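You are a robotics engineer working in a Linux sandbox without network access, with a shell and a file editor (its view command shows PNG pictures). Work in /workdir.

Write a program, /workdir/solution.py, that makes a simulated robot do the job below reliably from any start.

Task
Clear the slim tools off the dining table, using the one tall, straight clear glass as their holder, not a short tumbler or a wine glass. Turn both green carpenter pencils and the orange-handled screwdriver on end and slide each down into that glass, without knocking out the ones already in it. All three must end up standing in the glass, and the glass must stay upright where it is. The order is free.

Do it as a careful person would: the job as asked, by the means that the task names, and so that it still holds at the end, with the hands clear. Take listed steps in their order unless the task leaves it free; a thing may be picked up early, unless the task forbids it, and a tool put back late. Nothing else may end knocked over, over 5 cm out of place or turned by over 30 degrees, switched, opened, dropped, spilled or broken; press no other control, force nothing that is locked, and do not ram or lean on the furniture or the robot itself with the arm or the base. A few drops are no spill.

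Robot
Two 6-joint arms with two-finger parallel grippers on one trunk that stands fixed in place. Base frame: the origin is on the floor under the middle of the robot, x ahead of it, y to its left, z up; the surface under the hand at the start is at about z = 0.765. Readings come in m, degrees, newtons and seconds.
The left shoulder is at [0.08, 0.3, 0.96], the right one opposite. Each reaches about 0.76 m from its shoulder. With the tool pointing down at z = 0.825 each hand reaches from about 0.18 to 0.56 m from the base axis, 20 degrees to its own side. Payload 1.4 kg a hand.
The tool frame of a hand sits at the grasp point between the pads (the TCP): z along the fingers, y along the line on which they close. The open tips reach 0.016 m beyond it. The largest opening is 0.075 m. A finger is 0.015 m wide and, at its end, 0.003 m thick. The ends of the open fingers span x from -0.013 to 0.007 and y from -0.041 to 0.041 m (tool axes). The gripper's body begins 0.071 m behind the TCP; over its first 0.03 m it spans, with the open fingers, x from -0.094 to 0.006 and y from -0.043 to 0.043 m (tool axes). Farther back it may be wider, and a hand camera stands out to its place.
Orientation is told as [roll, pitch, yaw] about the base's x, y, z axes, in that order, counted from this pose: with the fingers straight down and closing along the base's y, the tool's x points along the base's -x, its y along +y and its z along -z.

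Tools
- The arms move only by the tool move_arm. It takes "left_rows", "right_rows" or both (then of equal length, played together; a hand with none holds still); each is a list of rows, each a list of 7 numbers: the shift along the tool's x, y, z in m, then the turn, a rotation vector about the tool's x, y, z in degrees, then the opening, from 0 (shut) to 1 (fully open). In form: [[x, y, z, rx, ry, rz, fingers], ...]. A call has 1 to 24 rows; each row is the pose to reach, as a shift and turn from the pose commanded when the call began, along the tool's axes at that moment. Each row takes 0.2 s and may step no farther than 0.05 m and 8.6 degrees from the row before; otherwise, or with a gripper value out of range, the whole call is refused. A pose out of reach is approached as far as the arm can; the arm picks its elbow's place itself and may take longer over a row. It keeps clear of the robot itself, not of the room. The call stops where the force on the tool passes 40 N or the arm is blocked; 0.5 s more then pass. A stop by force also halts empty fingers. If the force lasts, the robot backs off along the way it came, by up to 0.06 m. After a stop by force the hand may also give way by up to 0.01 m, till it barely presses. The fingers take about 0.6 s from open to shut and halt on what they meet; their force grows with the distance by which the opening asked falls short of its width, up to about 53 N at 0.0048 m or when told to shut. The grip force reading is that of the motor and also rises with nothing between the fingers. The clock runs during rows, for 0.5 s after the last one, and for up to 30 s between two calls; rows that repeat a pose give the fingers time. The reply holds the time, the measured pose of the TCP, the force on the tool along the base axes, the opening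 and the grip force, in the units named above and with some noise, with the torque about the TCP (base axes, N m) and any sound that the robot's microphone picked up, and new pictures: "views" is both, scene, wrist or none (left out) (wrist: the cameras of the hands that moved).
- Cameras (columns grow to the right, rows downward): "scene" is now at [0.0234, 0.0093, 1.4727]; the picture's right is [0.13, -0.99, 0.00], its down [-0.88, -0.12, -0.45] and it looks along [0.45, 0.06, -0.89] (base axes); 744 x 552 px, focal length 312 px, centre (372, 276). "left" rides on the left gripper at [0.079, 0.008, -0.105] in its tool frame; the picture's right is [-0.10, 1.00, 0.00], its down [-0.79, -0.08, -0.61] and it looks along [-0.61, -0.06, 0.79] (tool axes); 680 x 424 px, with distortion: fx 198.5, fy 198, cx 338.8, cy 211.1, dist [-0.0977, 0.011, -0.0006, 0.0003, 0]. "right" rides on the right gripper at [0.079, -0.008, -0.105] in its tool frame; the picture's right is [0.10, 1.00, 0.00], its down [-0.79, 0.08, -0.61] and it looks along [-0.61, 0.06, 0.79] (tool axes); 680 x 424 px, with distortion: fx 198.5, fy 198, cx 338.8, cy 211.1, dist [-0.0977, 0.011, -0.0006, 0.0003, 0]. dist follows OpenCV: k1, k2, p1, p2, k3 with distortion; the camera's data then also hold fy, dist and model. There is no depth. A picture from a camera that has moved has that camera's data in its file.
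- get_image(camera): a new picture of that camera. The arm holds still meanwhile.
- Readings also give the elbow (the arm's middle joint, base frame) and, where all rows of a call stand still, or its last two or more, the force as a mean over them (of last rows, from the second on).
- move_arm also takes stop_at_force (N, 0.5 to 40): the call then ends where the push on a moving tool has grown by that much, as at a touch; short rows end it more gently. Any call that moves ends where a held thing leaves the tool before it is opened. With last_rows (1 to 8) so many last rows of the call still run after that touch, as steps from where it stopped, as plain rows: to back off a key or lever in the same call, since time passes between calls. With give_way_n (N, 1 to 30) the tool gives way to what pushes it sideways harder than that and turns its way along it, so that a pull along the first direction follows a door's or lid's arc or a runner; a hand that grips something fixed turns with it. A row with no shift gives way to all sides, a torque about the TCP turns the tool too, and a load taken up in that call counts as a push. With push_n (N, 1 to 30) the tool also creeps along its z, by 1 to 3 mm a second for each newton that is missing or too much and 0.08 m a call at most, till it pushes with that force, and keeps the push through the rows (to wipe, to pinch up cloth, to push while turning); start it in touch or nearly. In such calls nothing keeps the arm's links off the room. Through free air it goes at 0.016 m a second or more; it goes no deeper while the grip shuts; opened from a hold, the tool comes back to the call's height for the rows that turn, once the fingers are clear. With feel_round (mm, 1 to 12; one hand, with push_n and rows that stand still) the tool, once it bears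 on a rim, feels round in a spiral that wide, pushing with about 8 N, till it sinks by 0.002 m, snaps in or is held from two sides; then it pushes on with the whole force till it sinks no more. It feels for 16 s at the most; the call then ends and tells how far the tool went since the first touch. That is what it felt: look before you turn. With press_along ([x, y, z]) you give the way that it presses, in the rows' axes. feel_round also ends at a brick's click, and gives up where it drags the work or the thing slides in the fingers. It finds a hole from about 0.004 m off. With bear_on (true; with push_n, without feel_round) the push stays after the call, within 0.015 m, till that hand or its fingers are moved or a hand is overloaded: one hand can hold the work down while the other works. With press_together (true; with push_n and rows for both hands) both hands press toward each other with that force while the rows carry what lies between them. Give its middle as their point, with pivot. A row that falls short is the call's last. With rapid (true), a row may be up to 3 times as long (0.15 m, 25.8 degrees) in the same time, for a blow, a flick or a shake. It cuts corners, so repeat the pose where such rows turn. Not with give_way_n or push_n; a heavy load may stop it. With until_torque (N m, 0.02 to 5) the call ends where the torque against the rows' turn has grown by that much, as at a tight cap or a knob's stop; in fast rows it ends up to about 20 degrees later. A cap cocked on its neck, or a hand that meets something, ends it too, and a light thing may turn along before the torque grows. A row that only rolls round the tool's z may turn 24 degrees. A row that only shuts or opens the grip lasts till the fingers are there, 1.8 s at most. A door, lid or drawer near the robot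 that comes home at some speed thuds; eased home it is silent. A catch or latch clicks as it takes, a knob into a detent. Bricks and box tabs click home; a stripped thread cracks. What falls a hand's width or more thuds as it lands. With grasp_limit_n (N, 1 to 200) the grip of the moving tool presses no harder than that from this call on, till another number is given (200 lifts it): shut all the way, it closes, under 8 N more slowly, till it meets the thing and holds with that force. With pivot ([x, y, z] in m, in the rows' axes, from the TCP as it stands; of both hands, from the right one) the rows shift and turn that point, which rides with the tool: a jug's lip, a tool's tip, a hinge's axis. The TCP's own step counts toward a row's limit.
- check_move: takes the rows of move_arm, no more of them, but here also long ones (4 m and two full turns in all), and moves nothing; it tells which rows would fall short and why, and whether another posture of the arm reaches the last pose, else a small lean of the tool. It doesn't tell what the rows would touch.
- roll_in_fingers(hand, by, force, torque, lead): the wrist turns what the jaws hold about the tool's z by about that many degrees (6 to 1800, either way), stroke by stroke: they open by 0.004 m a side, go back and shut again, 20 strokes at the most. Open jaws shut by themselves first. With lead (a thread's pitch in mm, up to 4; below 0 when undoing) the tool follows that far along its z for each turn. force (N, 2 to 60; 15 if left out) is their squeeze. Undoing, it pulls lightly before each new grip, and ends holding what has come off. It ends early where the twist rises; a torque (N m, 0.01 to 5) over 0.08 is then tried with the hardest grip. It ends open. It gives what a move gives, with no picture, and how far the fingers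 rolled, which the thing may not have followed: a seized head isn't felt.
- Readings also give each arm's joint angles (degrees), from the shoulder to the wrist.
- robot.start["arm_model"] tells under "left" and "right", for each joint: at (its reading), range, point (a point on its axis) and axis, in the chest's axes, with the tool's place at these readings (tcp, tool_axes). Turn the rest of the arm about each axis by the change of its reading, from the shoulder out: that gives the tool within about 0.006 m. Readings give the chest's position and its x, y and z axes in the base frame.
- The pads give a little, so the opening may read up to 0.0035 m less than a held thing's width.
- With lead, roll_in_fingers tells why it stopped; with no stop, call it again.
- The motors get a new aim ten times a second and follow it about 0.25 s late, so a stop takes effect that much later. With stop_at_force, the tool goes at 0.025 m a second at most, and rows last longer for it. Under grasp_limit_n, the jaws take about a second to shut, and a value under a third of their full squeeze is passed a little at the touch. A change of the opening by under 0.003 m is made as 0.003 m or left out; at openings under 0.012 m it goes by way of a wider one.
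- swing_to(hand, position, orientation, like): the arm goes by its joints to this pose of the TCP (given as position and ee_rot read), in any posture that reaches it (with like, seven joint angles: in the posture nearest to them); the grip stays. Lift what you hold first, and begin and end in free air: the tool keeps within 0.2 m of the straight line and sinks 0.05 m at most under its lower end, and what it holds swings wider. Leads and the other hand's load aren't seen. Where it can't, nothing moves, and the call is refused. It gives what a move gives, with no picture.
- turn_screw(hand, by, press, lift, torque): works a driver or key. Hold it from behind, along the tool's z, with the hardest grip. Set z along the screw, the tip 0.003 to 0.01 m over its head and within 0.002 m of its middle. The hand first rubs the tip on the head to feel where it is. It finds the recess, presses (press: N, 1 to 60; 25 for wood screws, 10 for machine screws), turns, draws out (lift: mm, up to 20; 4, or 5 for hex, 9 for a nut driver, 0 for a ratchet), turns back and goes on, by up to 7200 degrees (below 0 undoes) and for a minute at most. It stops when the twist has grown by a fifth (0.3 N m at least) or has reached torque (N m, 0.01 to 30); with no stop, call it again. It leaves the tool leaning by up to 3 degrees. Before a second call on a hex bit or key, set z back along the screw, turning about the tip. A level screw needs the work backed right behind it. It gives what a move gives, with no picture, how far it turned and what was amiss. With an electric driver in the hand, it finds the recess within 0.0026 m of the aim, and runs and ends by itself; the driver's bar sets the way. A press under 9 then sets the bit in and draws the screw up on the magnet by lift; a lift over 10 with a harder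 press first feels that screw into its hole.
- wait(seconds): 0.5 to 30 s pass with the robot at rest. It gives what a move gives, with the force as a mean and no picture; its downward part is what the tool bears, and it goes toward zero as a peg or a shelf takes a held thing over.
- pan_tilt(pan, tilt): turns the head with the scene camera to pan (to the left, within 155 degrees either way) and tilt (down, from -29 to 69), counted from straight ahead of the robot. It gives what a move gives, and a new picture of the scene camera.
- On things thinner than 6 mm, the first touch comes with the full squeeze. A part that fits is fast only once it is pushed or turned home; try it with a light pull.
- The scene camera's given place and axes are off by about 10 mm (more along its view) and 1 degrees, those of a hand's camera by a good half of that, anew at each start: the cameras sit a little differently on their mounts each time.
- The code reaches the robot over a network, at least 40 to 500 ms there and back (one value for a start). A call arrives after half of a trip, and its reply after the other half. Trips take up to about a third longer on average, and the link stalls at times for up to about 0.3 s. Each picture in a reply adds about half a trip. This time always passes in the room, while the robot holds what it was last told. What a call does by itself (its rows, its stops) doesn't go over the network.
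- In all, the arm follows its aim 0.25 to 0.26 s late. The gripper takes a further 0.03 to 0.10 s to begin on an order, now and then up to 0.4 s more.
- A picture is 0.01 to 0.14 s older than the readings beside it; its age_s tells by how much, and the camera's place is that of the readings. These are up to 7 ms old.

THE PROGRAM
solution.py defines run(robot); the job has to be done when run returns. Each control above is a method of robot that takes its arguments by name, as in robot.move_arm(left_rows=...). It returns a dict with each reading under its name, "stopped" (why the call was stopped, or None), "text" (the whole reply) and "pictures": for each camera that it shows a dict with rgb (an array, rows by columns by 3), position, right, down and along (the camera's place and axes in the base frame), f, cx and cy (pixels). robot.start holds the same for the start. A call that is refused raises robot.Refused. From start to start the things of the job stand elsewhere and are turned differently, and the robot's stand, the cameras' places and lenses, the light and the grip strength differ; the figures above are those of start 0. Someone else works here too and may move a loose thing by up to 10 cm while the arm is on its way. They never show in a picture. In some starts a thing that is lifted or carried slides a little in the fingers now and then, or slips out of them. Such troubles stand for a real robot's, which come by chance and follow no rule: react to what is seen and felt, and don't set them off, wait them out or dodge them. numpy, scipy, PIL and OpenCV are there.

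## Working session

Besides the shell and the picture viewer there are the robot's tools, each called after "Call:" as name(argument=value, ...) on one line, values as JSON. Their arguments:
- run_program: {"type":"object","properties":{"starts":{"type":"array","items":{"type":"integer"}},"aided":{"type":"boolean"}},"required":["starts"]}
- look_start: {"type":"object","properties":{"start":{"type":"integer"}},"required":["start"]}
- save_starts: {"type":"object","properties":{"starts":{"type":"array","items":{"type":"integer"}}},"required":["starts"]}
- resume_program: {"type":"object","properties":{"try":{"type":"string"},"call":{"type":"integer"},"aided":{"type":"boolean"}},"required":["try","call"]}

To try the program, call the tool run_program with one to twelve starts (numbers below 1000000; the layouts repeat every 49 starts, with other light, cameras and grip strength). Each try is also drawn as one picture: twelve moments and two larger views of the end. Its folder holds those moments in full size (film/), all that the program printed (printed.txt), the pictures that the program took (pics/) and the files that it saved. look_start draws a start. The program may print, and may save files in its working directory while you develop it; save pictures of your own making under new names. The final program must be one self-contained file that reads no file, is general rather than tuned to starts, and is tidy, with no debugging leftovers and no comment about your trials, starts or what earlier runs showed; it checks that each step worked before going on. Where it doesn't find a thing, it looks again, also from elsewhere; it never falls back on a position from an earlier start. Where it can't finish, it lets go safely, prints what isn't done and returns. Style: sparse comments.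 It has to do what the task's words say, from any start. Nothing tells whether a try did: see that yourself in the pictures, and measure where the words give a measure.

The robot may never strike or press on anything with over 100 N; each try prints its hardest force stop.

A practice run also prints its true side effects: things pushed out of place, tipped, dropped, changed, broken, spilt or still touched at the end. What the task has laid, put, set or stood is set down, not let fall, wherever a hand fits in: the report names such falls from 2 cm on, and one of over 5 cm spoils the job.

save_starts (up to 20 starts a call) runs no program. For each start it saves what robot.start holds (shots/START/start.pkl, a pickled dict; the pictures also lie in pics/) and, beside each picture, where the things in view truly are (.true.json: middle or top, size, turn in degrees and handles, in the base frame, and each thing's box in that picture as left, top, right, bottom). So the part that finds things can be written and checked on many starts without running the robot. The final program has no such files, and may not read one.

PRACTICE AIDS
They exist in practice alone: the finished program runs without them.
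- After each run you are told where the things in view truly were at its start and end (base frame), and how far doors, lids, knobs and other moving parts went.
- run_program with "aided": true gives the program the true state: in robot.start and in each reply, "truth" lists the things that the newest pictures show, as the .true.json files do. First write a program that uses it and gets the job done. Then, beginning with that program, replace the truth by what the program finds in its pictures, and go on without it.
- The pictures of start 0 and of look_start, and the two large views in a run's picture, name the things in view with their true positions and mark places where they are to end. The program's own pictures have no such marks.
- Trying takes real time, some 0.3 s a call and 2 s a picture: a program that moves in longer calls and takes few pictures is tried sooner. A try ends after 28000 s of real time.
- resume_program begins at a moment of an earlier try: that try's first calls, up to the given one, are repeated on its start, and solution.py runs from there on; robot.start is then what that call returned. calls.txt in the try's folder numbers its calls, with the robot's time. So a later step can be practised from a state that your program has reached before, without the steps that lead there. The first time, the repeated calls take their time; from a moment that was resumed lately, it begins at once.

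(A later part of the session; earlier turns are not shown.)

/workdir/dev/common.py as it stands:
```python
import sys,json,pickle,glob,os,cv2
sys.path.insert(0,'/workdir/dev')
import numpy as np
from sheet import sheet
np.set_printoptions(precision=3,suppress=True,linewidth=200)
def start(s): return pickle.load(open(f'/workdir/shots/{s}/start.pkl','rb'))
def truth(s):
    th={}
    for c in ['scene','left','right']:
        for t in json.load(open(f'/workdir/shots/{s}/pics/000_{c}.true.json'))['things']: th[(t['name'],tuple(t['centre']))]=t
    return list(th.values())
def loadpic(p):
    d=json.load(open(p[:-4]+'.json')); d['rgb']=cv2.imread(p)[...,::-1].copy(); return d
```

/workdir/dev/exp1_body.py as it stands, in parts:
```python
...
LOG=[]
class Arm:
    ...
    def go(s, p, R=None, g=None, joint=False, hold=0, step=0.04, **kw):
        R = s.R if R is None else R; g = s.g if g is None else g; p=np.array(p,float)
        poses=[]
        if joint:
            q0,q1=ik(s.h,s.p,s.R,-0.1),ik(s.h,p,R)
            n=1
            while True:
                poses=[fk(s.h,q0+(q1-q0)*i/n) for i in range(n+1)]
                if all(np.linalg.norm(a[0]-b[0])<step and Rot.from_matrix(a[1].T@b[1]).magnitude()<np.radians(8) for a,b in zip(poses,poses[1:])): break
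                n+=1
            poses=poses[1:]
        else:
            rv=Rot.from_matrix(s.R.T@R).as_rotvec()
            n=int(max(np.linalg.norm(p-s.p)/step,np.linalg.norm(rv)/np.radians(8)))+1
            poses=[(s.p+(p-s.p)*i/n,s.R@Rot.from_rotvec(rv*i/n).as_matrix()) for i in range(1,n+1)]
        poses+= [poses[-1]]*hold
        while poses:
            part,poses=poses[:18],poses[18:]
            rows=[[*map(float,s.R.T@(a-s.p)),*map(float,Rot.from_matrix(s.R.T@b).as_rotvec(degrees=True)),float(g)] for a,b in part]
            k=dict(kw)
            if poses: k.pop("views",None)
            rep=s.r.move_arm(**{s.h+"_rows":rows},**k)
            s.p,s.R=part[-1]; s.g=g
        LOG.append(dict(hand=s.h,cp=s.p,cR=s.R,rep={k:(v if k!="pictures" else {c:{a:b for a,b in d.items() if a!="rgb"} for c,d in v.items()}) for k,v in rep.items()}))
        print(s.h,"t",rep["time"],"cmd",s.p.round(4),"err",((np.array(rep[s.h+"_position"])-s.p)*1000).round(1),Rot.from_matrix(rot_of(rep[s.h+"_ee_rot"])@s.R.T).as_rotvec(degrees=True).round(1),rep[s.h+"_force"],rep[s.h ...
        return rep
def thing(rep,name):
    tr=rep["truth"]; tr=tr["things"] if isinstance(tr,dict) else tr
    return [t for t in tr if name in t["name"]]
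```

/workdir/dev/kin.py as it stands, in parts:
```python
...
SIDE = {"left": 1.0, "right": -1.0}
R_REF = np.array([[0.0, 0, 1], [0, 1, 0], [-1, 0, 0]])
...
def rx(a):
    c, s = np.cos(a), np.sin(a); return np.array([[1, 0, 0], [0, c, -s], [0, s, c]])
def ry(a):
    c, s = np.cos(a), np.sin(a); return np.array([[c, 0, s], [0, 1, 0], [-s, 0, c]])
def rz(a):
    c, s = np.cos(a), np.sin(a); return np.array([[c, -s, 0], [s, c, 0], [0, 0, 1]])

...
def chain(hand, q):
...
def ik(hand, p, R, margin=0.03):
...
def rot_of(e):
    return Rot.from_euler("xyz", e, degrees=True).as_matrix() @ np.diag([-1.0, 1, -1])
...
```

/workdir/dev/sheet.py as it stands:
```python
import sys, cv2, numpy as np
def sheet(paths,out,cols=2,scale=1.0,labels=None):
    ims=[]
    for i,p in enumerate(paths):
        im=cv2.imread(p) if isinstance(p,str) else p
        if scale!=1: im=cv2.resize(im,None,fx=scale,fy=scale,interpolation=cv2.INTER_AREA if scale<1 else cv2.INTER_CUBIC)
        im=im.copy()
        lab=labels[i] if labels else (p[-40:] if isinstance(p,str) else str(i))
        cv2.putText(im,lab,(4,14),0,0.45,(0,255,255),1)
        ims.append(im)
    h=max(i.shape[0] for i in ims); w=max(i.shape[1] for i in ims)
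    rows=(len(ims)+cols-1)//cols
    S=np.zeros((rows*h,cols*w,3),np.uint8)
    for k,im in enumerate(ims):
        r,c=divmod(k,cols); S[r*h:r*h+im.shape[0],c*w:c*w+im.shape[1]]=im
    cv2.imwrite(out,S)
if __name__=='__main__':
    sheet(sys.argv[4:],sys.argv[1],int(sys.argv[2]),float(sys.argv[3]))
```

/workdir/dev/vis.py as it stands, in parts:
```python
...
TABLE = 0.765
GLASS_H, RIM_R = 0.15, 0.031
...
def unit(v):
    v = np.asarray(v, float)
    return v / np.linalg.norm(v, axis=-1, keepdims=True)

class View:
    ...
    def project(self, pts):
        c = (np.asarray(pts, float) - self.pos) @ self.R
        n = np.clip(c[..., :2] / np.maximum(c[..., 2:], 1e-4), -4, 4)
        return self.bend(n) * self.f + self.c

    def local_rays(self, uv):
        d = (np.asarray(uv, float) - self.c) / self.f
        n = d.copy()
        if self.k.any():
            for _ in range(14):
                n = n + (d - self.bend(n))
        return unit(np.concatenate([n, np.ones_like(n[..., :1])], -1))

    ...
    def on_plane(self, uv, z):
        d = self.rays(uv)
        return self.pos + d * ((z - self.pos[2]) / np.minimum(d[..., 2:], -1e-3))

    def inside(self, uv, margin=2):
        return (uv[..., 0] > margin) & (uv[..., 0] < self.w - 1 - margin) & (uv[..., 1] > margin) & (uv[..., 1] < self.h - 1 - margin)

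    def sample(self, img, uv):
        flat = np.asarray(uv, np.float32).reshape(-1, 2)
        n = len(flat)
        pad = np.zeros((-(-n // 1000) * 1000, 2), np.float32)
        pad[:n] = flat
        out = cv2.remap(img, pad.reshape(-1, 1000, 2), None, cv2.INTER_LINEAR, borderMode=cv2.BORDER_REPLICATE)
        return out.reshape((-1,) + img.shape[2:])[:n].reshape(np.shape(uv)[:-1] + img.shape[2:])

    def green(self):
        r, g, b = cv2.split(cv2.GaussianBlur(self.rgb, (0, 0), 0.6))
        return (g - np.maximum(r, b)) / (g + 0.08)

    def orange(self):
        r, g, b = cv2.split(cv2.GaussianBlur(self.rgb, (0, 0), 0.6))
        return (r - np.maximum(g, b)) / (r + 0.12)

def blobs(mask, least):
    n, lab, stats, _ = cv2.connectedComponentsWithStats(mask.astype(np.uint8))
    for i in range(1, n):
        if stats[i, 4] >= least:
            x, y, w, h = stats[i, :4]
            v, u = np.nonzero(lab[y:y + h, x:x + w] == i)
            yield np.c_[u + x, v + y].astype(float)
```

View /workdir/dev/a.png

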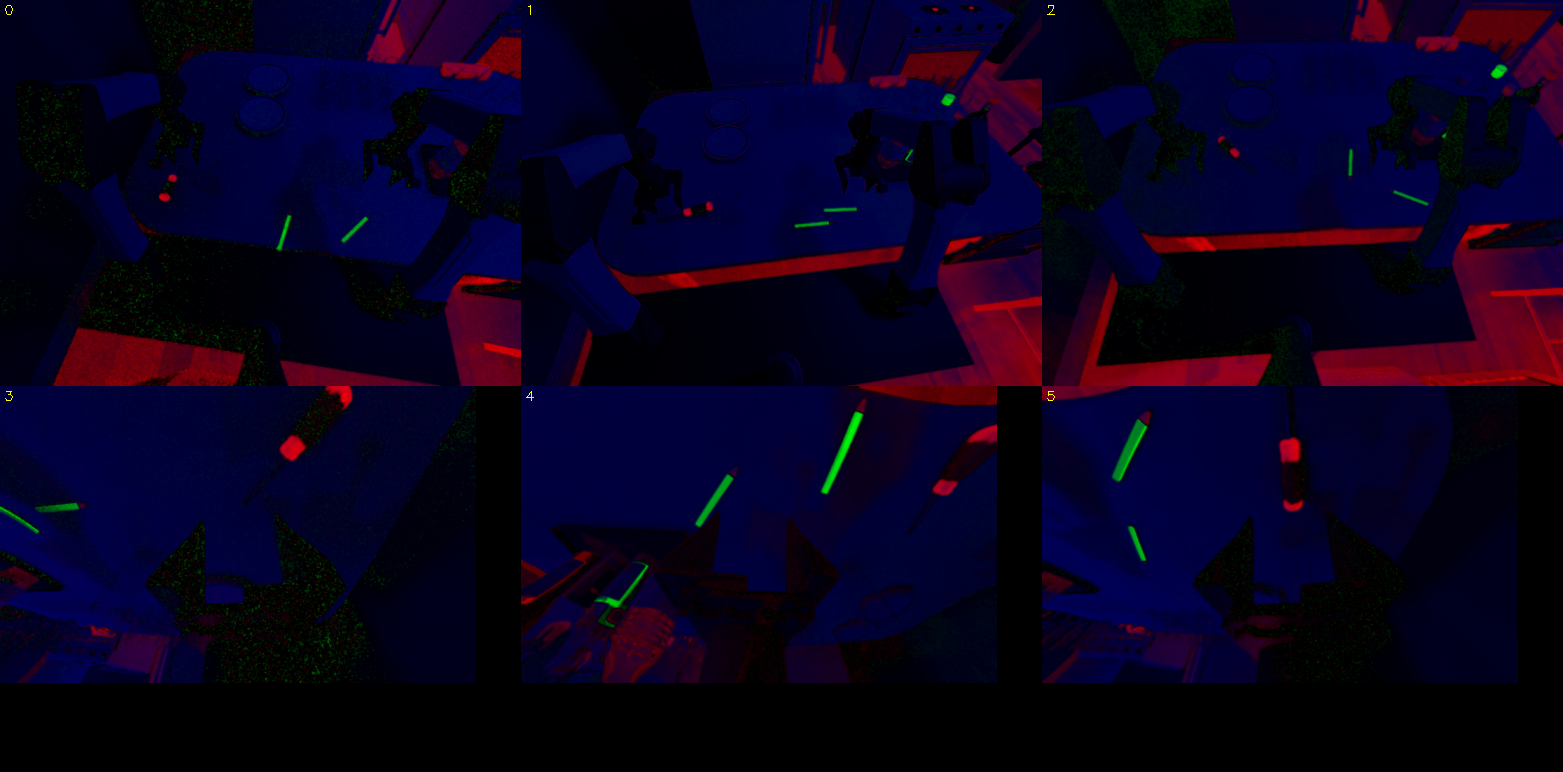

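```bash
cd /workdir; sed -i 's|/ (g + 0.08)|/ (g + 0.2)|; s|/ (r + 0.12)|/ (r + 0.2)|' dev/vis.py; cat >> dev/vis.py <<'E'

def across(d):
    return np.array([-d[1], d[0], 0.0])

def on_table(view, a, b, gap):
    """Share of the stretch a-b that has bare table beside it."""
    line = a + (b - a) * np.linspace(0, 1, 12)[:, None]
    n = across(unit(b - a)) * gap
    px = view.sample(view.rgb, view.project(np.array([line + n, line - n])))
    bare = (px.min(-1) > 0.25) & (px.max(-1) - px.min(-1) < 0.25 * px.max(-1))
    return bare.mean()

def strips(pts):
    """Splits points of a plane into straight strips, each with its axis."""
    for _ in range(3):
        if len(pts[0]) < 12:
            return
        xyz = pts[0]
        mid = xyz.mean(0)
        d = np.linalg.svd(xyz - mid, full_matrices=False)[2][0]
        if np.ptp((xyz - mid) @ across(d)) < 0.026:
            yield xyz, pts[1], mid, d
            return
        best = None
        for t in np.radians(np.arange(0, 180, 2)):
            off = xyz[:, :2] @ [np.cos(t), np.sin(t)]
            count = np.convolve(np.bincount(((off - off.min()) / 0.002).astype(int)), np.ones(8), "full")
            if best is None or count.max() > best[0]:
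                best = count.max(), np.abs(off - off.min() - (count.argmax() - 3) * 0.002) < 0.0095
        own = best[1]
        mid = xyz[own].mean(0)
        yield xyz[own], pts[1][own], mid, np.linalg.svd(xyz[own] - mid, full_matrices=False)[2][0]
        pts = xyz[~own], pts[1][~own]

def find_pencils(view, z=TABLE + 0.0035):
    green, warm = view.green(), view.orange()
    found = []
    for uv in blobs(green > 0.07, 12):
        value = green[uv[:, 1].astype(int), uv[:, 0].astype(int)]
        peak = np.percentile(value, 85)
        uv = uv[value > 0.5 * peak]
        xyz = view.on_plane(uv, z)
        if peak < 0.11 or np.linalg.norm(xyz - view.pos, axis=1).max() > 1.4:
            continue
        for pts, px, mid, d in strips((xyz, uv)):
            along = (pts - mid) @ d
            width = np.diff(np.percentile((pts - mid) @ across(d), [3, 97]))[0]
            if not (0.03 < np.ptp(along) < 0.16 and width < 0.024):
                continue
            s = np.arange(along.min() - 0.008, along.max() + 0.008, 0.0005)
            profile = view.sample(green, view.project(mid + s[:, None, None] * d + np.linspace(-0.003, 0.003, 5)[:, None] * across(d))).mean(1)
            on = s[profile > 0.5 * np.percentile(profile, 70)]
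            if len(on) < 40:
                continue
            a, b = mid + on[0] * d, mid + on[-1] * d
            if on_table(view, a, b, 0.02) < 0.55:
                continue
            beyond = np.linspace(0.004, 0.012, 5)[:, None] * d
            wood = [view.sample(warm, view.project(p)).mean() for p in (a - beyond, b + beyond)]
            if wood[0] > wood[1]:
                a, b, d = b, a, -d
            found.append(dict(kind="pencil", a=a, b=b, d=d, length=np.linalg.norm(b - a), wood=abs(wood[0] - wood[1]), width=width, peak=peak,
                              framed=bool(view.inside(view.project(np.array([a, b])), 4).all())))
    return found

def find_drivers(view, z=TABLE + 0.016):
    warm = view.orange()
    spots = []
    for uv in blobs(warm > 0.2, 8):
        value = warm[uv[:, 1].astype(int), uv[:, 0].astype(int)]
        uv = uv[value > 0.55 * np.percentile(value, 85)]
        xyz = view.on_plane(uv, z)
        size = np.linalg.norm(np.ptp(xyz, axis=0))
        if 0.012 < size < 0.085 and np.linalg.norm(xyz.mean(0) - view.pos) < 1.4:
            spots.append((xyz, bool(view.inside(uv).all())))
    found = []
    for i, (p, p_in) in enumerate(spots):
        for q, q_in in spots[:i]:
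            a, b = p.mean(0), q.mean(0)
            if not 0.06 < np.linalg.norm(b - a) < 0.115:
                continue
            d = unit(b - a)
            grip = view.sample(view.grey, view.project(a + (b - a) * np.linspace(0.3, 0.7, 7)[:, None]))
            if np.median(grip) > 0.42 or on_table(view, a, b, 0.035) < 0.45:
                continue
            shaft = [shaft_score(view, end, way) for end, way in ((a, -d), (b, d))]
            girth = [np.diff(np.percentile(x @ across(d), [2, 98]))[0] for x in (p, q)]
            lead = (shaft[1] - shaft[0]) / 0.15 + (girth[0] - girth[1]) / 0.005
            if lead < 0:
                p, q, d = q, p, -d
                shaft.reverse(); girth.reverse()
            mid = (p.mean(0) + q.mean(0)) / 2
            a, b = mid + np.percentile((p - mid) @ d, 1) * d, mid + np.percentile((q - mid) @ d, 99) * d
            found.append(dict(kind="driver", a=a, b=b, d=d, length=np.linalg.norm(b - a), lead=abs(lead), shaft=shaft, girth=girth, framed=p_in and q_in, ca=p.mean(0), cb=q.mean(0)))
            if lead < 0:
                p = q
    return found

def shaft_score(view, end, d):
    grid = end + np.linspace(0.025, 0.085, 16)[:, None, None] * d + np.linspace(-0.016, 0.016, 33)[:, None] * across(d)
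    uv = view.project(grid)
    g = view.sample(view.grey, uv)
    sides = np.minimum(g[:, :5].mean(1), g[:, -5:].mean(1))
    dip = (sides - g[:, 8:25].min(1)) / (sides + 0.2)
    return float(np.median(np.where(view.inside(uv[:, 16]), dip, 0)))

def ring_scores(view, lo, hi, z, step=0.00125, gap=0.0035):
    """How well a dark ring of the rim's size fits at each point of a level plane."""
    pad = int((RIM_R + gap) / step) + 3
    xs, ys = (np.arange(lo[i] - pad * step, hi[i] + pad * step, step) for i in (0, 1))
    uv = view.project(np.stack(np.broadcast_arrays(xs[:, None], ys[None], z), -1)).astype(np.float32)
    flat = cv2.remap(np.log(view.grey + 0.1), uv, None, cv2.INTER_CUBIC, borderValue=0)
    flat = cv2.GaussianBlur(flat, (0, 0), 0.7)
    def shifted(img, dx, dy):
        return cv2.warpAffine(img, np.float32([[1, 0, dy], [0, 1, dx]]), img.shape[::-1], flags=cv2.INTER_LINEAR | cv2.WARP_INVERSE_MAP)
    total = np.zeros_like(flat)
    n = 20
    for t in np.arange(n) * np.pi / n:
        c, s = np.cos(t) / step, np.sin(t) / step
        ridge = np.minimum(shifted(flat, gap * c, gap * s), shifted(flat, -gap * c, -gap * s)) - flat
        ridge = np.clip(ridge / 0.07, -0.5, 1)
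        total += shifted(ridge, RIM_R * c, RIM_R * s) + shifted(ridge, -RIM_R * c, -RIM_R * s)
    return xs[pad:-pad], ys[pad:-pad], total[pad:-pad, pad:-pad] / (2 * n)

def find_rings(view, lo, hi, z=TABLE + GLASS_H, least=0.3):
    xs, ys, score = ring_scores(view, lo, hi, z)
    peaks = (score >= cv2.dilate(score, np.ones((25, 25), np.uint8))) & (score > least)
    return sorted(((float(score[i, j]), np.array([xs[i], ys[j], z])) for i, j in zip(*np.nonzero(peaks))), key=lambda r: -r[0])
E
cat > dev/t2.py <<'E'
from common import *
from vis import *
import time
for s in range(40):
    v=View(start(s)['pictures']['scene']); T=truth(s)
    out=f'{s}: '
    for p in find_pencils(v):
        c=p['a']+0.071*p['d']
        t=min((t for t in T if 'pencil' in t['name']),key=lambda t:np.linalg.norm(t['centre']-c))
        dy=(np.degrees(np.arctan2(p['d'][1],p['d'][0]))-t['yaw']+180)%360-180
        e=(c-t['centre'])*1000
        out+=f"P({e[0]:.0f},{e[1]:.0f} y{dy:.0f} L{p['length']*1000:.0f} w{p['wood']:.2f}) "
    for p in find_drivers(v):
        c=p['a']+0.102*p['d']
        t=[t for t in T if 'screw' in t['name']][0]
        dy=(np.degrees(np.arctan2(p['d'][1],p['d'][0]))-t['yaw']+180)%360-180
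        e=(c-t['centre'])*1000
        out+=f"D({e[0]:.0f},{e[1]:.0f} y{dy:.0f} L{p['length']*1000:.0f} l{p['lead']:.1f}) "
    t0=time.time()
    t=[t for t in T if 'tall' in t['name']][0]
    for sc,c in find_rings(v,(0.1,-0.7),(0.9,0.7))[:3]:
        e=(c-t['centre'])*1000
        out+=f"G({sc:.2f} {e[0]:.0f},{e[1]:.0f}) "
    print(out)
print(time.time()-t0)
E
python3 dev/t2.py
```

```text
0: P(6,-1 y0 L125 w0.14) P(7,-6 y-0 L128 w0.08) D(4,7 y-2 L105 l2.7) D(-484,113 y15 L85 l0.2) D(-601,93 y174 L84 l2.2) D(-513,108 y5 L114 l3.2) D(-511,83 y-11 L114 l0.5) D(-512,107 y4 L85 l2.3) D(-516,108 y4 L118 l2.0) D(-600,100 y170 L120 l1.2) D(-516,106 y3 L89 l0.9) G(0.53 8,8) G(0.33 -37,-766) G(0.30 432,-621) 
1: P(8,-8 y1 L124 w0.07) P(25,42 y101 L54 w0.13) D(-2,2 y3 L101 l5.4) D(36,346 y86 L144 l3.4) D(40,350 y82 L159 l4.9) G(0.88 4,-1) G(0.51 275,-456) 
2: P(18,-7 y-0 L124 w0.05) P(12,-4 y-1 L125 w0.04) D(6,-5 y-3 L99 l2.5) D(-280,-633 y123 L126 l0.4) G(0.98 10,-0) G(0.47 387,236) 
3: P(10,12 y0 L121 w0.04) P(5,10 y0 L120 w0.08) D(2,2 y-1 L103 l4.3) G(0.69 1,10) G(0.63 370,-238) G(0.56 372,-320) 
4: P(14,-7 y-0 L123 w0.09) P(10,-5 y-0 L120 w0.12) D(16,-9 y1 L108 l1.8) G(0.46 335,-490) G(0.42 331,-659) G(0.36 336,-576) 
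5: P(-0,-11 y0 L123 w0.09) P(-3,-13 y1 L122 w0.12) D(-12,-20 y-0 L103 l3.6) D(-120,115 y61 L98 l0.7) D(-271,143 y-1 L90 l0.2) G(0.84 -11,-13) G(0.61 496,-310) G(0.57 501,-484) 
6: P(162,-283 y-123 L105 w0.04) P(-7,7 y1 L122 w0.05) P(-11,7 y1 L120 w0.10) D(-20,7 y-1 L98 l1.9) D(-632,305 y69 L132 l1.4) D(-632,311 y73 L86 l1.5) G(0.87 -11,6) G(0.67 334,-64) G(0.60 330,-315) 
7: P(17,-7 y1 L126 w0.05) P(13,-2 y0 L125 w0.07) D(5,-1 y-0 L104 l4.1) G(0.95 11,3) G(0.43 454,-26) G(0.34 452,-115) 
8: P(9,0 y0 L122 w0.12) P(5,-1 y-0 L126 w0.05) D(8,3 y-1 L109 l5.2) G(0.91 9,3) G(0.34 376,-268) G(0.33 371,-438) 
9: P(7,5 y0 L125 w0.09) P(-11,8 y-180 L127 w0.10) G(0.89 6,6) G(0.32 409,-102) G(0.31 405,-366) 
10: P(241,-370 y-131 L84 w0.03) P(22,-10 y-1 L125 w0.05) P(22,-8 y-0 L125 w0.08) D(26,0 y1 L104 l4.5) G(0.75 25,-3) 
11: P(7,-3 y0 L118 w0.06) P(11,-10 y0 L120 w0.05) G(0.62 328,-458) G(0.61 328,-623) G(0.60 376,-812) 
12: P(-7,-5 y1 L121 w0.13) P(-7,-8 y0 L121 w0.11) D(-14,-14 y-2 L99 l2.1) D(-258,-927 y-169 L94 l6.0) G(0.87 -9,-5) G(0.81 248,-102) G(0.80 247,-190) 
13: P(-10,1 y1 L121 w0.05) P(-4,-1 y1 L121 w0.05) D(-11,-2 y6 L97 l2.1) D(-9,2 y-7 L95 l0.5) G(0.80 -8,-0) G(0.63 311,-79) G(0.60 310,3) 
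14: P(176,-210 y-3 L67 w0.01) P(-6,24 y-2 L118 w0.12) P(-15,30 y-0 L116 w0.11) D(-1,16 y-1 L104 l3.2) G(0.97 -3,14) G(0.70 409,-263) G(0.66 407,-344) 
15: P(11,-1 y-0 L124 w0.06) P(11,4 y-0 L124 w0.11) D(6,5 y0 L105 l5.0) G(0.93 9,6) G(0.35 377,-135) G(0.30 379,-223) 
16: P(-8,-0 y-179 L125 w0.09) P(7,11 y-0 L120 w0.13) D(15,16 y-3 L113 l0.4) G(0.92 8,10) G(0.64 402,-425) G(0.63 399,-341) 
17: P(17,13 y-0 L117 w0.10) P(12,16 y0 L117 w0.11) D(13,5 y-0 L101 l4.1) D(-490,331 y139 L130 l0.6) D(-526,330 y140 L93 l0.2) D(-547,330 y138 L73 l1.1) D(-610,324 y141 L85 l1.3) G(0.62 280,-139) G(0.59 282,-222) G(0.56 284,-54) 
18: P(-13,13 y-0 L119 w0.07) D(-10,2 y1 L97 l3.2) G(0.79 277,36) G(0.72 274,-49) G(0.68 357,-46) 
19: P(181,-316 y26 L86 w0.04) P(-13,1 y-0 L124 w0.05) P(-14,4 y-0 L124 w0.10) D(-15,7 y-2 L102 l3.0) D(-169,24 y74 L130 l4.6) D(-177,27 y81 L100 l4.6) D(-162,55 y66 L99 l1.9) G(0.77 -12,7) G(0.61 232,-277) G(0.60 235,-188) 
20: P(40,2 y1 L127 w0.15) P(62,3 y179 L113 w0.04) D(27,11 y0 L106 l6.1) G(0.34 42,9) 
21: P(245,-506 y77 L111 w0.07) P(18,3 y1 L125 w0.08) P(17,-2 y1 L124 w0.09) D(15,7 y1 L109 l2.6) G(0.65 13,6) 
22: P(223,-219 y-174 L43 w0.03) P(-0,18 y1 L121 w0.09) P(3,20 y0 L122 w0.04) D(5,24 y-1 L114 l5.0) G(0.86 -0,18) G(0.68 302,-168) G(0.66 305,-251) 
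23: P(18,-15 y-1 L128 w0.06) P(17,-11 y1 L125 w0.10) D(13,-1 y0 L107 l3.9) G(0.53 25,-10) 
24: P(-9,3 y1 L122 w0.06) P(-12,1 y1 L123 w0.07) D(-5,4 y1 L113 l0.8) G(0.83 -8,6) G(0.52 306,-512) G(0.44 252,-457) 
25: P(-22,31 y-0 L113 w0.11) P(-11,45 y-1 L115 w0.08) D(-5,21 y-2 L112 l2.1) G(0.47 297,-60) G(0.41 -16,18) G(0.40 288,-223) 
26: P(6,1 y0 L125 w0.06) P(2,2 y0 L119 w0.14) D(86,-1085 y10 L114 l6.7) D(3,-1 y-0 L103 l3.3) G(0.85 -0,0) G(0.63 250,-169) G(0.57 243,-250) 
27: P(62,78 y-177 L37 w0.03) P(23,-20 y0 L123 w0.09) D(20,-15 y-1 L113 l5.6) G(0.96 14,-14) G(0.61 523,52) G(0.50 523,-35) 
28: P(19,24 y-0 L124 w0.02) P(18,20 y1 L124 w0.07) D(16,25 y7 L92 l5.3) G(0.98 13,20) G(0.43 502,154) G(0.34 563,215) 
29: P(0,8 y0 L121 w0.11) P(0,0 y0 L121 w0.08) D(2,-3 y-1 L113 l4.3) G(0.83 -3,5) 
30: P(-41,-5 y-1 L79 w0.09) P(-2,16 y-0 L124 w0.09) D(0,25 y-3 L108 l3.9) D(-228,231 y-174 L106 l5.2) G(0.95 2,14) G(0.65 389,-123) G(0.58 381,-289) 
31: P(5,-16 y-0 L123 w0.11) P(302,-540 y-12 L58 w0.11) P(7,-22 y-0 L126 w0.11) D(3,-23 y-2 L104 l2.8) D(-394,-18 y-170 L115 l1.7) D(-394,-18 y-170 L140 l2.1) D(-442,-21 y-172 L92 l1.7) G(0.78 9,-15) G(0.32 301,-396) G(0.30 302,-572) 
32: P(3,3 y0 L122 w0.07) P(-1,3 y0 L120 w0.09) D(-7,-4 y3 L100 l4.9) G(0.75 -3,4) G(0.74 307,-178) G(0.71 305,-94) 
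33: P(15,-15 y-0 L124 w0.10) P(13,-12 y-0 L125 w0.09) D(7,-9 y-1 L107 l5.8) G(0.94 13,-10) G(0.44 410,-126) G(0.42 412,-36) 
34: P(9,7 y1 L124 w0.08) D(-1,6 y-1 L103 l4.8) G(0.84 4,9) G(0.74 280,-86) G(0.72 276,-4) 
35: P(335,-350 y74 L104 w0.02) P(5,-1 y1 L122 w0.12) P(9,-0 y-0 L123 w0.08) D(7,2 y-1 L113 l4.9) G(0.91 4,-2) G(0.73 391,-201) G(0.70 387,-454) 
36: P(6,-3 y-0 L122 w0.12) D(5,-12 y-3 L99 l2.2) D(-280,-35 y119 L103 l5.8) G(0.73 3,-2) G(0.70 136,-84) G(0.67 133,-171) 
37: P(-2,1 y-0 L121 w0.04) P(1,-1 y-1 L122 w0.06) D(3,-9 y-0 L102 l3.5) D(-199,-53 y-48 L91 l2.1) G(0.74 0,-4) G(0.71 409,27) G(0.64 404,-58) 
38: P(-0,14 y1 L119 w0.05) P(1,16 y1 L118 w0.09) P(-170,-478 y-21 L114 w0.00) D(-12,12 y2 L101 l5.0) G(0.71 -5,11) G(0.40 272,-607) G(0.37 217,-666) 
39: P(-7,2 y-0 L118 w0.09) P(-1,-0 y-1 L119 w0.07) D(4,-4 y0 L99 l4.0) D(-86,478 y21 L128 l0.6) D(-88,479 y22 L109 l0.3) D(-135,386 y-152 L99 l1.0) D(-106,457 y28 L127 l0.8) D(-108,488 y37 L89 l1.6) D(-115,460 y34 L118 l2.7) D(-138,377 y-146 L127 l0.0) D(-135,419 y-167 L99 l0.8) D(-146,404 y-167 L80 l0.6) D(-126,444 y41 L92 l2.4) D(-123,452 y38 L83 l0.4) D(-58,513 y3 L82 l0.2) D(-128,444 y43 L112 l1.8) D(-126,462 y40 L94 l3.0) D(-127,453 y40 L104 l0.2) D(-89,478 y14 L129 l1.1) D(-90,478 y15 L111 l0.9) D(-94,481 y18 L102 l0.2) D(-104,486 y25 L90 l1.5) D(-129,424 y31 L112 l0.8) D(-120,444 y25 L91 l1.5) D(-128,447 y30 L110 l0.7) D(-97,472 y6 L121 l2.9) D(-98,472 y7 L112 l4.8) D(-104,477 y12 L98 l0.7) G(0.62 476,70) G(0.59 401,72) G(0.59 397,-12) 
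1.0596246719360352
```

```bash
cd /workdir; cat >> dev/vis.py <<'E'

def finger_tips(view, expect):
    """Pixel of the end of each dark finger near where it is expected, or None."""
    tips = []
    for u, v in np.round(expect).astype(int):
        x0, y0 = u - 36, v - 36
        patch = cv2.GaussianBlur(view.grey[y0:y0 + 96, x0:x0 + 72], (0, 0), 0.6)
        patch = cv2.resize(patch, None, fx=4, fy=4, interpolation=cv2.INTER_LINEAR)
        dark, light = np.percentile(patch[-80:], 15), np.median(patch[:200])
        for _ in range(2):
            _, lab = cv2.connectedComponents((patch < (dark + light) / 2).astype(np.uint8))
            own = lab == np.bincount(lab[-1][patch[-1] < (dark + light) / 2], minlength=1).argmax()
            rows, cols = np.nonzero(own)
            top = rows.min()
            at = cols[rows <= top + 8].mean()
            light = np.median(patch[max(top - 24, 0):max(top - 8, 1), max(int(at) - 16, 0):int(at) + 16])
        wide = own[min(top + 24, len(own) - 1)].sum() / 4
        if top < 24 or top > 300 or light < 1.5 * dark + 0.05 or not 2 < wide < 14:
            return None
        tips.append([x0 + (at - 1.5) / 4, y0 + (top - 1.5) / 4])
    return np.array(tips)
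E
cat > dev/t3.py <<'E'
from common import *
from vis import *
from kin import *
res={'left':[],'right':[]}; ims=[]
for s in range(40):
  st=start(s)
  for h in SIDE:
    v=View(st['pictures'][h]); p=np.array(st[h+'_position']);R=rot_of(st[h+'_ee_rot'])
    tips=np.array([[0.004,-0.039,0.016],[0.004,0.039,0.016]])
    ex=v.project(p+tips@R.T); t=finger_tips(v,ex)
    if s<2: print(h,R.T@(v.pos-p),(R.T@v.R).T.ravel(),v.f,v.c,v.k)
    if t is None: print(s,h,'none'); continue
    res[h].append((v.local_rays(t)[:,:2]/v.local_rays(t)[:,2:]*198-v.local_rays(ex)[:,:2]/v.local_rays(ex)[:,2:]*198).ravel())
    if s<12:
        im=cv2.resize(st['pictures'][h]['rgb'][150:240,250:430,::-1],None,fx=2,fy=2)
        for u in t: cv2.circle(im,tuple(((u-[250,150])*2+.5).astype(int)),2,(0,0,255),-1)
        ims.append(im)
for h in res:
    r=np.array(res[h]); print(h,r.mean(0),r.std(0),(r[:,2]-r[:,0]).mean(),(r[:,2]-r[:,0]).std(),(r[:,3]-r[:,1]).mean(),(r[:,3]-r[:,1]).std())
sheet(ims,'dev/a.png',4)
E
python3 dev/t3.py
```

```text
left [ 0.08   0.009 -0.105] [-0.098  0.995  0.    -0.787 -0.077 -0.612 -0.609 -0.06   0.791] [198.5 198. ] [338.8 211.1] [-0.098  0.011 -0.001  0.     0.   ]
right [ 0.078 -0.008 -0.105] [ 0.097  0.995 -0.    -0.788  0.076 -0.611 -0.609  0.059  0.791] [198.5 198. ] [338.8 211.1] [-0.098  0.011 -0.001  0.     0.   ]
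left [ 0.079  0.009 -0.104] [-0.098  0.995 -0.001 -0.787 -0.078 -0.612 -0.609 -0.059  0.791] [198.5 198. ] [338.8 211.1] [-0.098  0.011 -0.001  0.     0.   ]
1 left none
right [ 0.078 -0.008 -0.104] [ 0.097  0.995 -0.    -0.787  0.077 -0.612 -0.609  0.059  0.791] [198.5 198. ] [338.8 211.1] [-0.098  0.011 -0.001  0.     0.   ]
2 right none
6 right none
10 left none
18 left none
21 left none
29 left none
36 left none
37 right none
38 left none
left [-2.073 -2.44  -0.357 -3.135] [6.342 4.912 8.833 5.677] 1.7160990632980473 6.258536888887025 -0.6949916408755556 1.9390652704904665
right [-0.808 -3.066  0.845 -2.905] [8.042 6.062 6.45  6.104] 1.6527877371316189 6.019458532600954 0.16046655561212456 3.3230466716038713
```

View /workdir/dev/a.png

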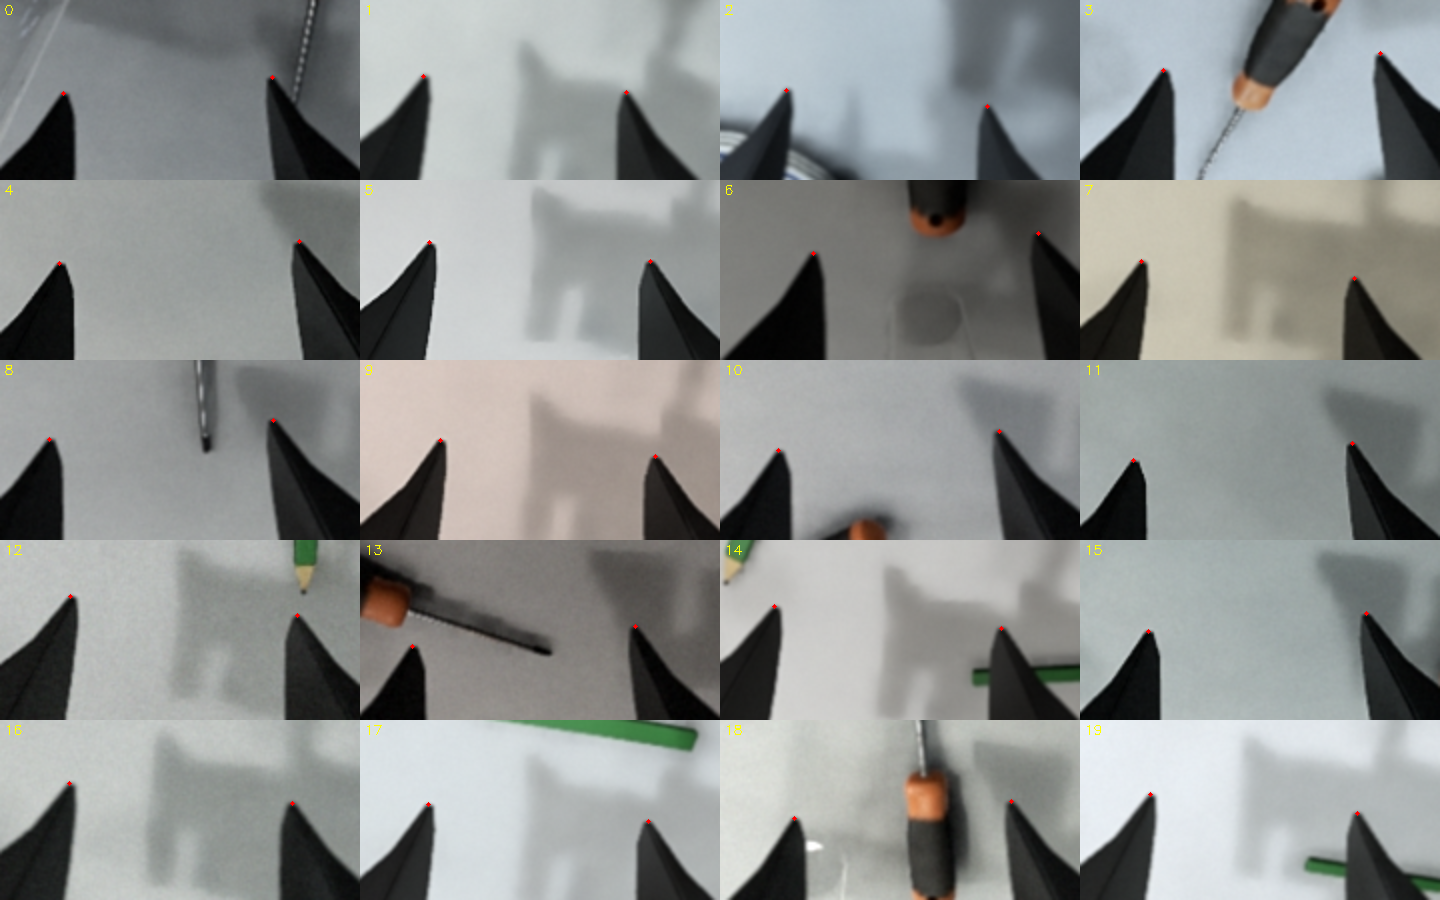

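```bash
cd /workdir; sed -i 's|^        print(s.h,"t"|        if VERB: print(s.h,"t"|; s|^LOG=\[\]|LOG=[]; VERB=0|' dev/exp1_body.py
cat > dev/exp3.py <<'E'
def run(robot):
    rng=np.random.default_rng(1)
    A={h:Arm(robot,h) for h in SIDE}
    pics={h:View(robot.start["pictures"][h]) for h in SIDE}
    mount={h:(A[h].R.T@(pics[h].pos-A[h].p),A[h].R.T@pics[h].R) for h in SIDE}
    for a in A.values(): a.go(a.p+[0,0,0.11],views="wrist")
    G=np.array(thing(robot.start,"tall")[0]["centre"])
    objs=np.array([t["centre"] for n in ("penc","screw") for t in thing(robot.start,n)]+[G+[0,0,0.075]])
    for L in A.values():
        home=L.p,L.R
        def ok(q):
            pts,_,p,R=chain(L.h,q)
            for o in [(0,0.04,0.02),(0,-0.04,0.02),(0.12,0,-0.12),(-0.11,0,-0.07)]:
                w=p+R@o
                if w[2]<0.84 or (w[2]<0.97 and (np.linalg.norm(w[:2]-G[:2])<0.14 or w[0]<0.2)) or w[0]<0.12: return False
                if w[1]*SIDE[L.h]<-0.08 or w[1]*SIDE[L.h]>0.42 or (w[0]>0.65 and w[2]<0.98): return False
            return pts[3][2]>0.95 and pts[4][2]>0.9
        n=0; v=pics[L.h]
        for t in range(100000):
            p=np.array([rng.uniform(0.25,0.65),rng.uniform(-0.1,0.4)*SIDE[L.h],rng.uniform(0.84,1.1)])
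            R=rz(rng.uniform(-1.5,1.5))@ry(rng.uniform(0.4,1.0) if n%2 else rng.uniform(1.0,1.9))@rx(rng.uniform(-1.8,1.8)*rng.integers(2))@R_REF
            q=ik(L.h,p,R,0.1)
            if q is None or abs(q[4])>1.1: continue
            v.pos,v.R=p+R@mount[L.h][0],R@mount[L.h][1]
            uv=v.project(objs)
            seen=v.inside(uv,35)&((uv[:,1]<180)|(abs(uv[:,0]-339)>170))
            if seen.sum()<4-(n%2): continue
            q0=ik(L.h,L.p,L.R,-0.1)
            if not all(ok(q0+(q-q0)*u) for u in np.linspace(0.1,1,15)): continue
            rep=L.go(p,R,joint=True,hold=1,views="wrist"); n+=1
            LOG[-1]["rgb"]=rep["pictures"][L.h]["rgb"]
            if n>=16: break
        L.go(L.p+[0,0,max(0,1.0-L.p[2])])
        L.go(*home,joint=True)
    pickle.dump(LOG,open("log.pkl","wb"))
E
cat dev/kin.py dev/vis.py dev/exp1_body.py dev/exp3.py > solution.py
```

```text
(no output)
```

Call:
run_program(starts=[17,14,25], aided=true)

```text
start 17: the program ran to its end; ended at 119 s after 39 calls; force stops 0; side effects: none; picture: runs/005_start17/film.png
truly, at the start (base frame, m): carpenter pencil middle [0.323, -0.011, 0.768], turned 65.0 degrees; tall glass middle [0.551, -0.037, 0.84], turned -82.0 degrees; carpenter pencil middle [0.289, -0.199, 0.768], turned 149.0 degrees; cross screwdriver middle [0.404, 0.155, 0.78], turned 43.0 degrees; vegetable oil bottle middle [0.6, -0.536, 0.905], turned 101.0 degrees; lid middle [0.6, -0.536, 1.036], turned 101.0 degrees; elderflower bottle middle [0.6, -0.624, 0.918], turned 109.0 degrees; lid middle [0.6, -0.624, 1.06], turned 109.0 degrees; blue-rimmed plate middle [0.785, 0.15, 0.786], turned 89.0 degrees; blue-rimmed plate middle [0.784, 0.15, 0.78], turned 91.0 degrees;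 blue-rimmed plate middle [0.784, 0.151, 0.773], turned 91.0 degrees; bottle tray middle [0.6, -0.67, 0.775], turned 90.0 degrees
truly, at the end (base frame, m): carpenter pencil middle [0.323, -0.011, 0.768], turned 65.0 degrees; tall glass middle [0.551, -0.037, 0.84], turned -82.0 degrees; carpenter pencil middle [0.289, -0.199, 0.768], turned 149.0 degrees; cross screwdriver middle [0.404, 0.155, 0.78], turned 43.0 degrees; lid middle [0.6, -0.536, 1.036], turned 101.0 degrees; vegetable oil bottle middle [0.6, -0.536, 0.905], turned 101.0 degrees; lid middle [0.6, -0.624, 1.06], turned 109.0 degrees; elderflower bottle middle [0.6, -0.624, 0.918], turned 109.0 degrees

start 14: the program ran to its end; ended at 101 s after 38 calls; force stops 0; side effects: none; picture: runs/005_start14/film.png
truly, at the start (base frame, m): carpenter pencil middle [0.434, -0.166, 0.768], turned 63.0 degrees; tall glass middle [0.402, 0.09, 0.84], turned -131.0 degrees; carpenter pencil middle [0.396, -0.375, 0.768], turned 139.0 degrees; cross screwdriver middle [0.38, 0.189, 0.78], turned 12.0 degrees; vegetable oil bottle middle [0.6, -0.536, 0.905], turned 101.0 degrees; lid middle [0.6, -0.536, 1.036], turned 101.0 degrees; elderflower bottle middle [0.6, -0.624, 0.918], turned 109.0 degrees; lid middle [0.6, -0.624, 1.06], turned 109.0 degrees; blue-rimmed plate middle [0.785, 0.15, 0.786], turned 89.0 degrees; blue-rimmed plate middle [0.784, 0.15, 0.78], turned 91.0 degrees; blue-rimmed plate middle [0.784, 0.151, 0.773], turned 91.0 degrees; bottle tray middle [0.6, -0.67, 0.775], turned 90.0 degrees
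truly, at the end (base frame, m): carpenter pencil middle [0.434, -0.166, 0.768], turned 63.0 degrees; tall glass middle [0.402, 0.09, 0.84], turned -131.0 degrees; carpenter pencil middle [0.396, -0.375, 0.768], turned 139.0 degrees; cross screwdriver middle [0.38, 0.189, 0.78], turned 12.0 degrees; lid middle [0.6, -0.536, 1.036], turned 101.0 degrees; vegetable oil bottle middle [0.6, -0.536, 0.905], turned 101.0 degrees; lid middle [0.6, -0.624, 1.06], turned 109.0 degrees; elderflower bottle middle [0.6, -0.624, 0.918], turned 109.0 degrees

start 25: the program ran to its end; ended at 82 s after 38 calls; force stops 0; side effects: none; picture: runs/005_start25/film.png
truly, at the start (base frame, m): carpenter pencil middle [0.482, -0.232, 0.768], turned 170.0 degrees; tall glass middle [0.502, -0.021, 0.84], turned 13.0 degrees; carpenter pencil middle [0.34, -0.415, 0.768], turned 63.0 degrees; cross screwdriver middle [0.53, 0.186, 0.78], turned -137.0 degrees; vegetable oil bottle middle [0.6, -0.536, 0.905], turned 101.0 degrees; lid middle [0.6, -0.536, 1.036], turned 101.0 degrees; elderflower bottle middle [0.6, -0.624, 0.918], turned 109.0 degrees; lid middle [0.6, -0.624, 1.06], turned 109.0 degrees; blue-rimmed plate middle [0.785, 0.15, 0.786], turned 89.0 degrees; blue-rimmed plate middle [0.784, 0.15, 0.78], turned 91.0 degrees; blue-rimmed plate middle [0.784, 0.151, 0.773], turned 91.0 degrees; bottle tray middle [0.6, -0.67, 0.775], turned 90.0 degrees
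truly, at the end (base frame, m): carpenter pencil middle [0.482, -0.232, 0.768], turned 170.0 degrees; tall glass middle [0.502, -0.021, 0.84], turned 13.0 degrees; carpenter pencil middle [0.34, -0.415, 0.768], turned 63.0 degrees; cross screwdriver middle [0.53, 0.186, 0.78], turned -137.0 degrees; lid middle [0.6, -0.536, 1.036], turned 101.0 degrees; vegetable oil bottle middle [0.6, -0.536, 0.905], turned 101.0 degrees; lid middle [0.6, -0.624, 1.06], turned 109.0 degrees; elderflower bottle middle [0.6, -0.624, 0.918], turned 109.0 degrees
```

```bash
cd /workdir; cat > dev/t4.py <<'E'
from common import *
from vis import *
from kin import *
out={}
ims=[]
for run in ['005_start17','005_start14','005_start25']:
    L=pickle.load(open(f'runs/{run}/log.pkl','rb')); s=int(run.split('start')[1]); st=start(s)
    for e in L:
        if 'rgb' not in e: continue
        r=e['rep'];h=e['hand']; v=View(dict(r['pictures'][h],rgb=e['rgb'])); T=truth(s)
        obs=[]
        for p in find_pencils(v):
            c=p['a']+0.071*p['d']
            t=min((t for t in T if 'pencil' in t['name']),key=lambda t:np.linalg.norm(t['centre']-c))
            d=np.array([np.cos(np.radians(t['yaw'])),np.sin(np.radians(t['yaw'])),0]); C=np.array([*t['centre'][:2],0.7685])
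            if np.linalg.norm(c-C)>0.06 or not p['framed'] or p['length']<0.1 or d@p['d']<0.9: continue
            obs+=[('pa',C-0.071*d,v.project(p['a']),d),('pb',C+0.051*d,v.project(p['b']),d)]
        t=[t for t in T if 'screw' in t['name']][0]
        d=np.array([np.cos(np.radians(t['yaw'])),np.sin(np.radians(t['yaw'])),0]); C=np.array([*t['centre'][:2],0.781])
        for p in find_drivers(v):
            if np.linalg.norm(p['a']+0.102*p['d']-C)>0.06 or not p['framed'] or d@p['d']<0.9: continue
            obs+=[('dn',C+0.0*d,v.project(p['cb']),d)]; break
        t=[t for t in T if 'tall' in t['name']][0]; G=np.array([*t['centre'][:2],0.915])
        if v.pos[2]>0.97:
            rs=find_rings(v,G[:2]-0.07,G[:2]+0.07,least=0.4)
            if rs: obs.append(('g',G,v.project(rs[0][1]),np.zeros(3)))
        p=np.array(r[h+'_position']);R=rot_of(r[h+'_ee_rot'])
        tips=finger_tips(v,v.project(p+np.array([[0.005,-0.039,0.017],[0.005,0.039,0.017]])@R.T))
        im=e['rgb'][...,::-1].copy()
        for o in obs:
            cv2.circle(im,tuple(v.project(o[1]).astype(int)),3,(0,0,255),-1);cv2.circle(im,tuple(o[2].astype(int)),3,(255,0,0),-1)
        ims.append(im)
        v.rgb=v.grey=None
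        out.setdefault((run,h),[]).append(dict(v=v,p=p,R=R,obs=obs,tips=tips,q=ik(h,p,R,-1),cp=e['cp'],cR=e['cR']))
pickle.dump(out,open('dev/obs.pkl','wb'))
sheet(ims[:36:3],'dev/a.png',3,0.75)
for k,v in out.items(): print(k,[len(o['obs']) for o in v])
E
python3 dev/t4.py
```

```text
('005_start17', 'left') [5, 0, 3, 5, 5, 5, 3, 5, 3, 3, 5, 1, 1, 5, 3, 5]
('005_start17', 'right') [5, 4, 3, 3, 5, 6, 5, 3, 4, 3, 4, 3, 5, 2, 4, 3]
('005_start14', 'left') [5, 3, 1, 2, 1, 0, 2, 1, 1, 4, 6, 5, 0, 3, 5, 5]
('005_start14', 'right') [4, 4, 5, 2, 4, 4, 2, 4, 5, 2, 4, 0, 5, 0, 5, 0]
('005_start25', 'left') [1, 1, 6, 1, 1, 3, 3, 1, 6, 1, 3, 0, 6, 5, 5, 3]
('005_start25', 'right') [6, 0, 5, 4, 5, 4, 5, 4, 4, 5, 5, 5, 5, 2, 5, 2]
```

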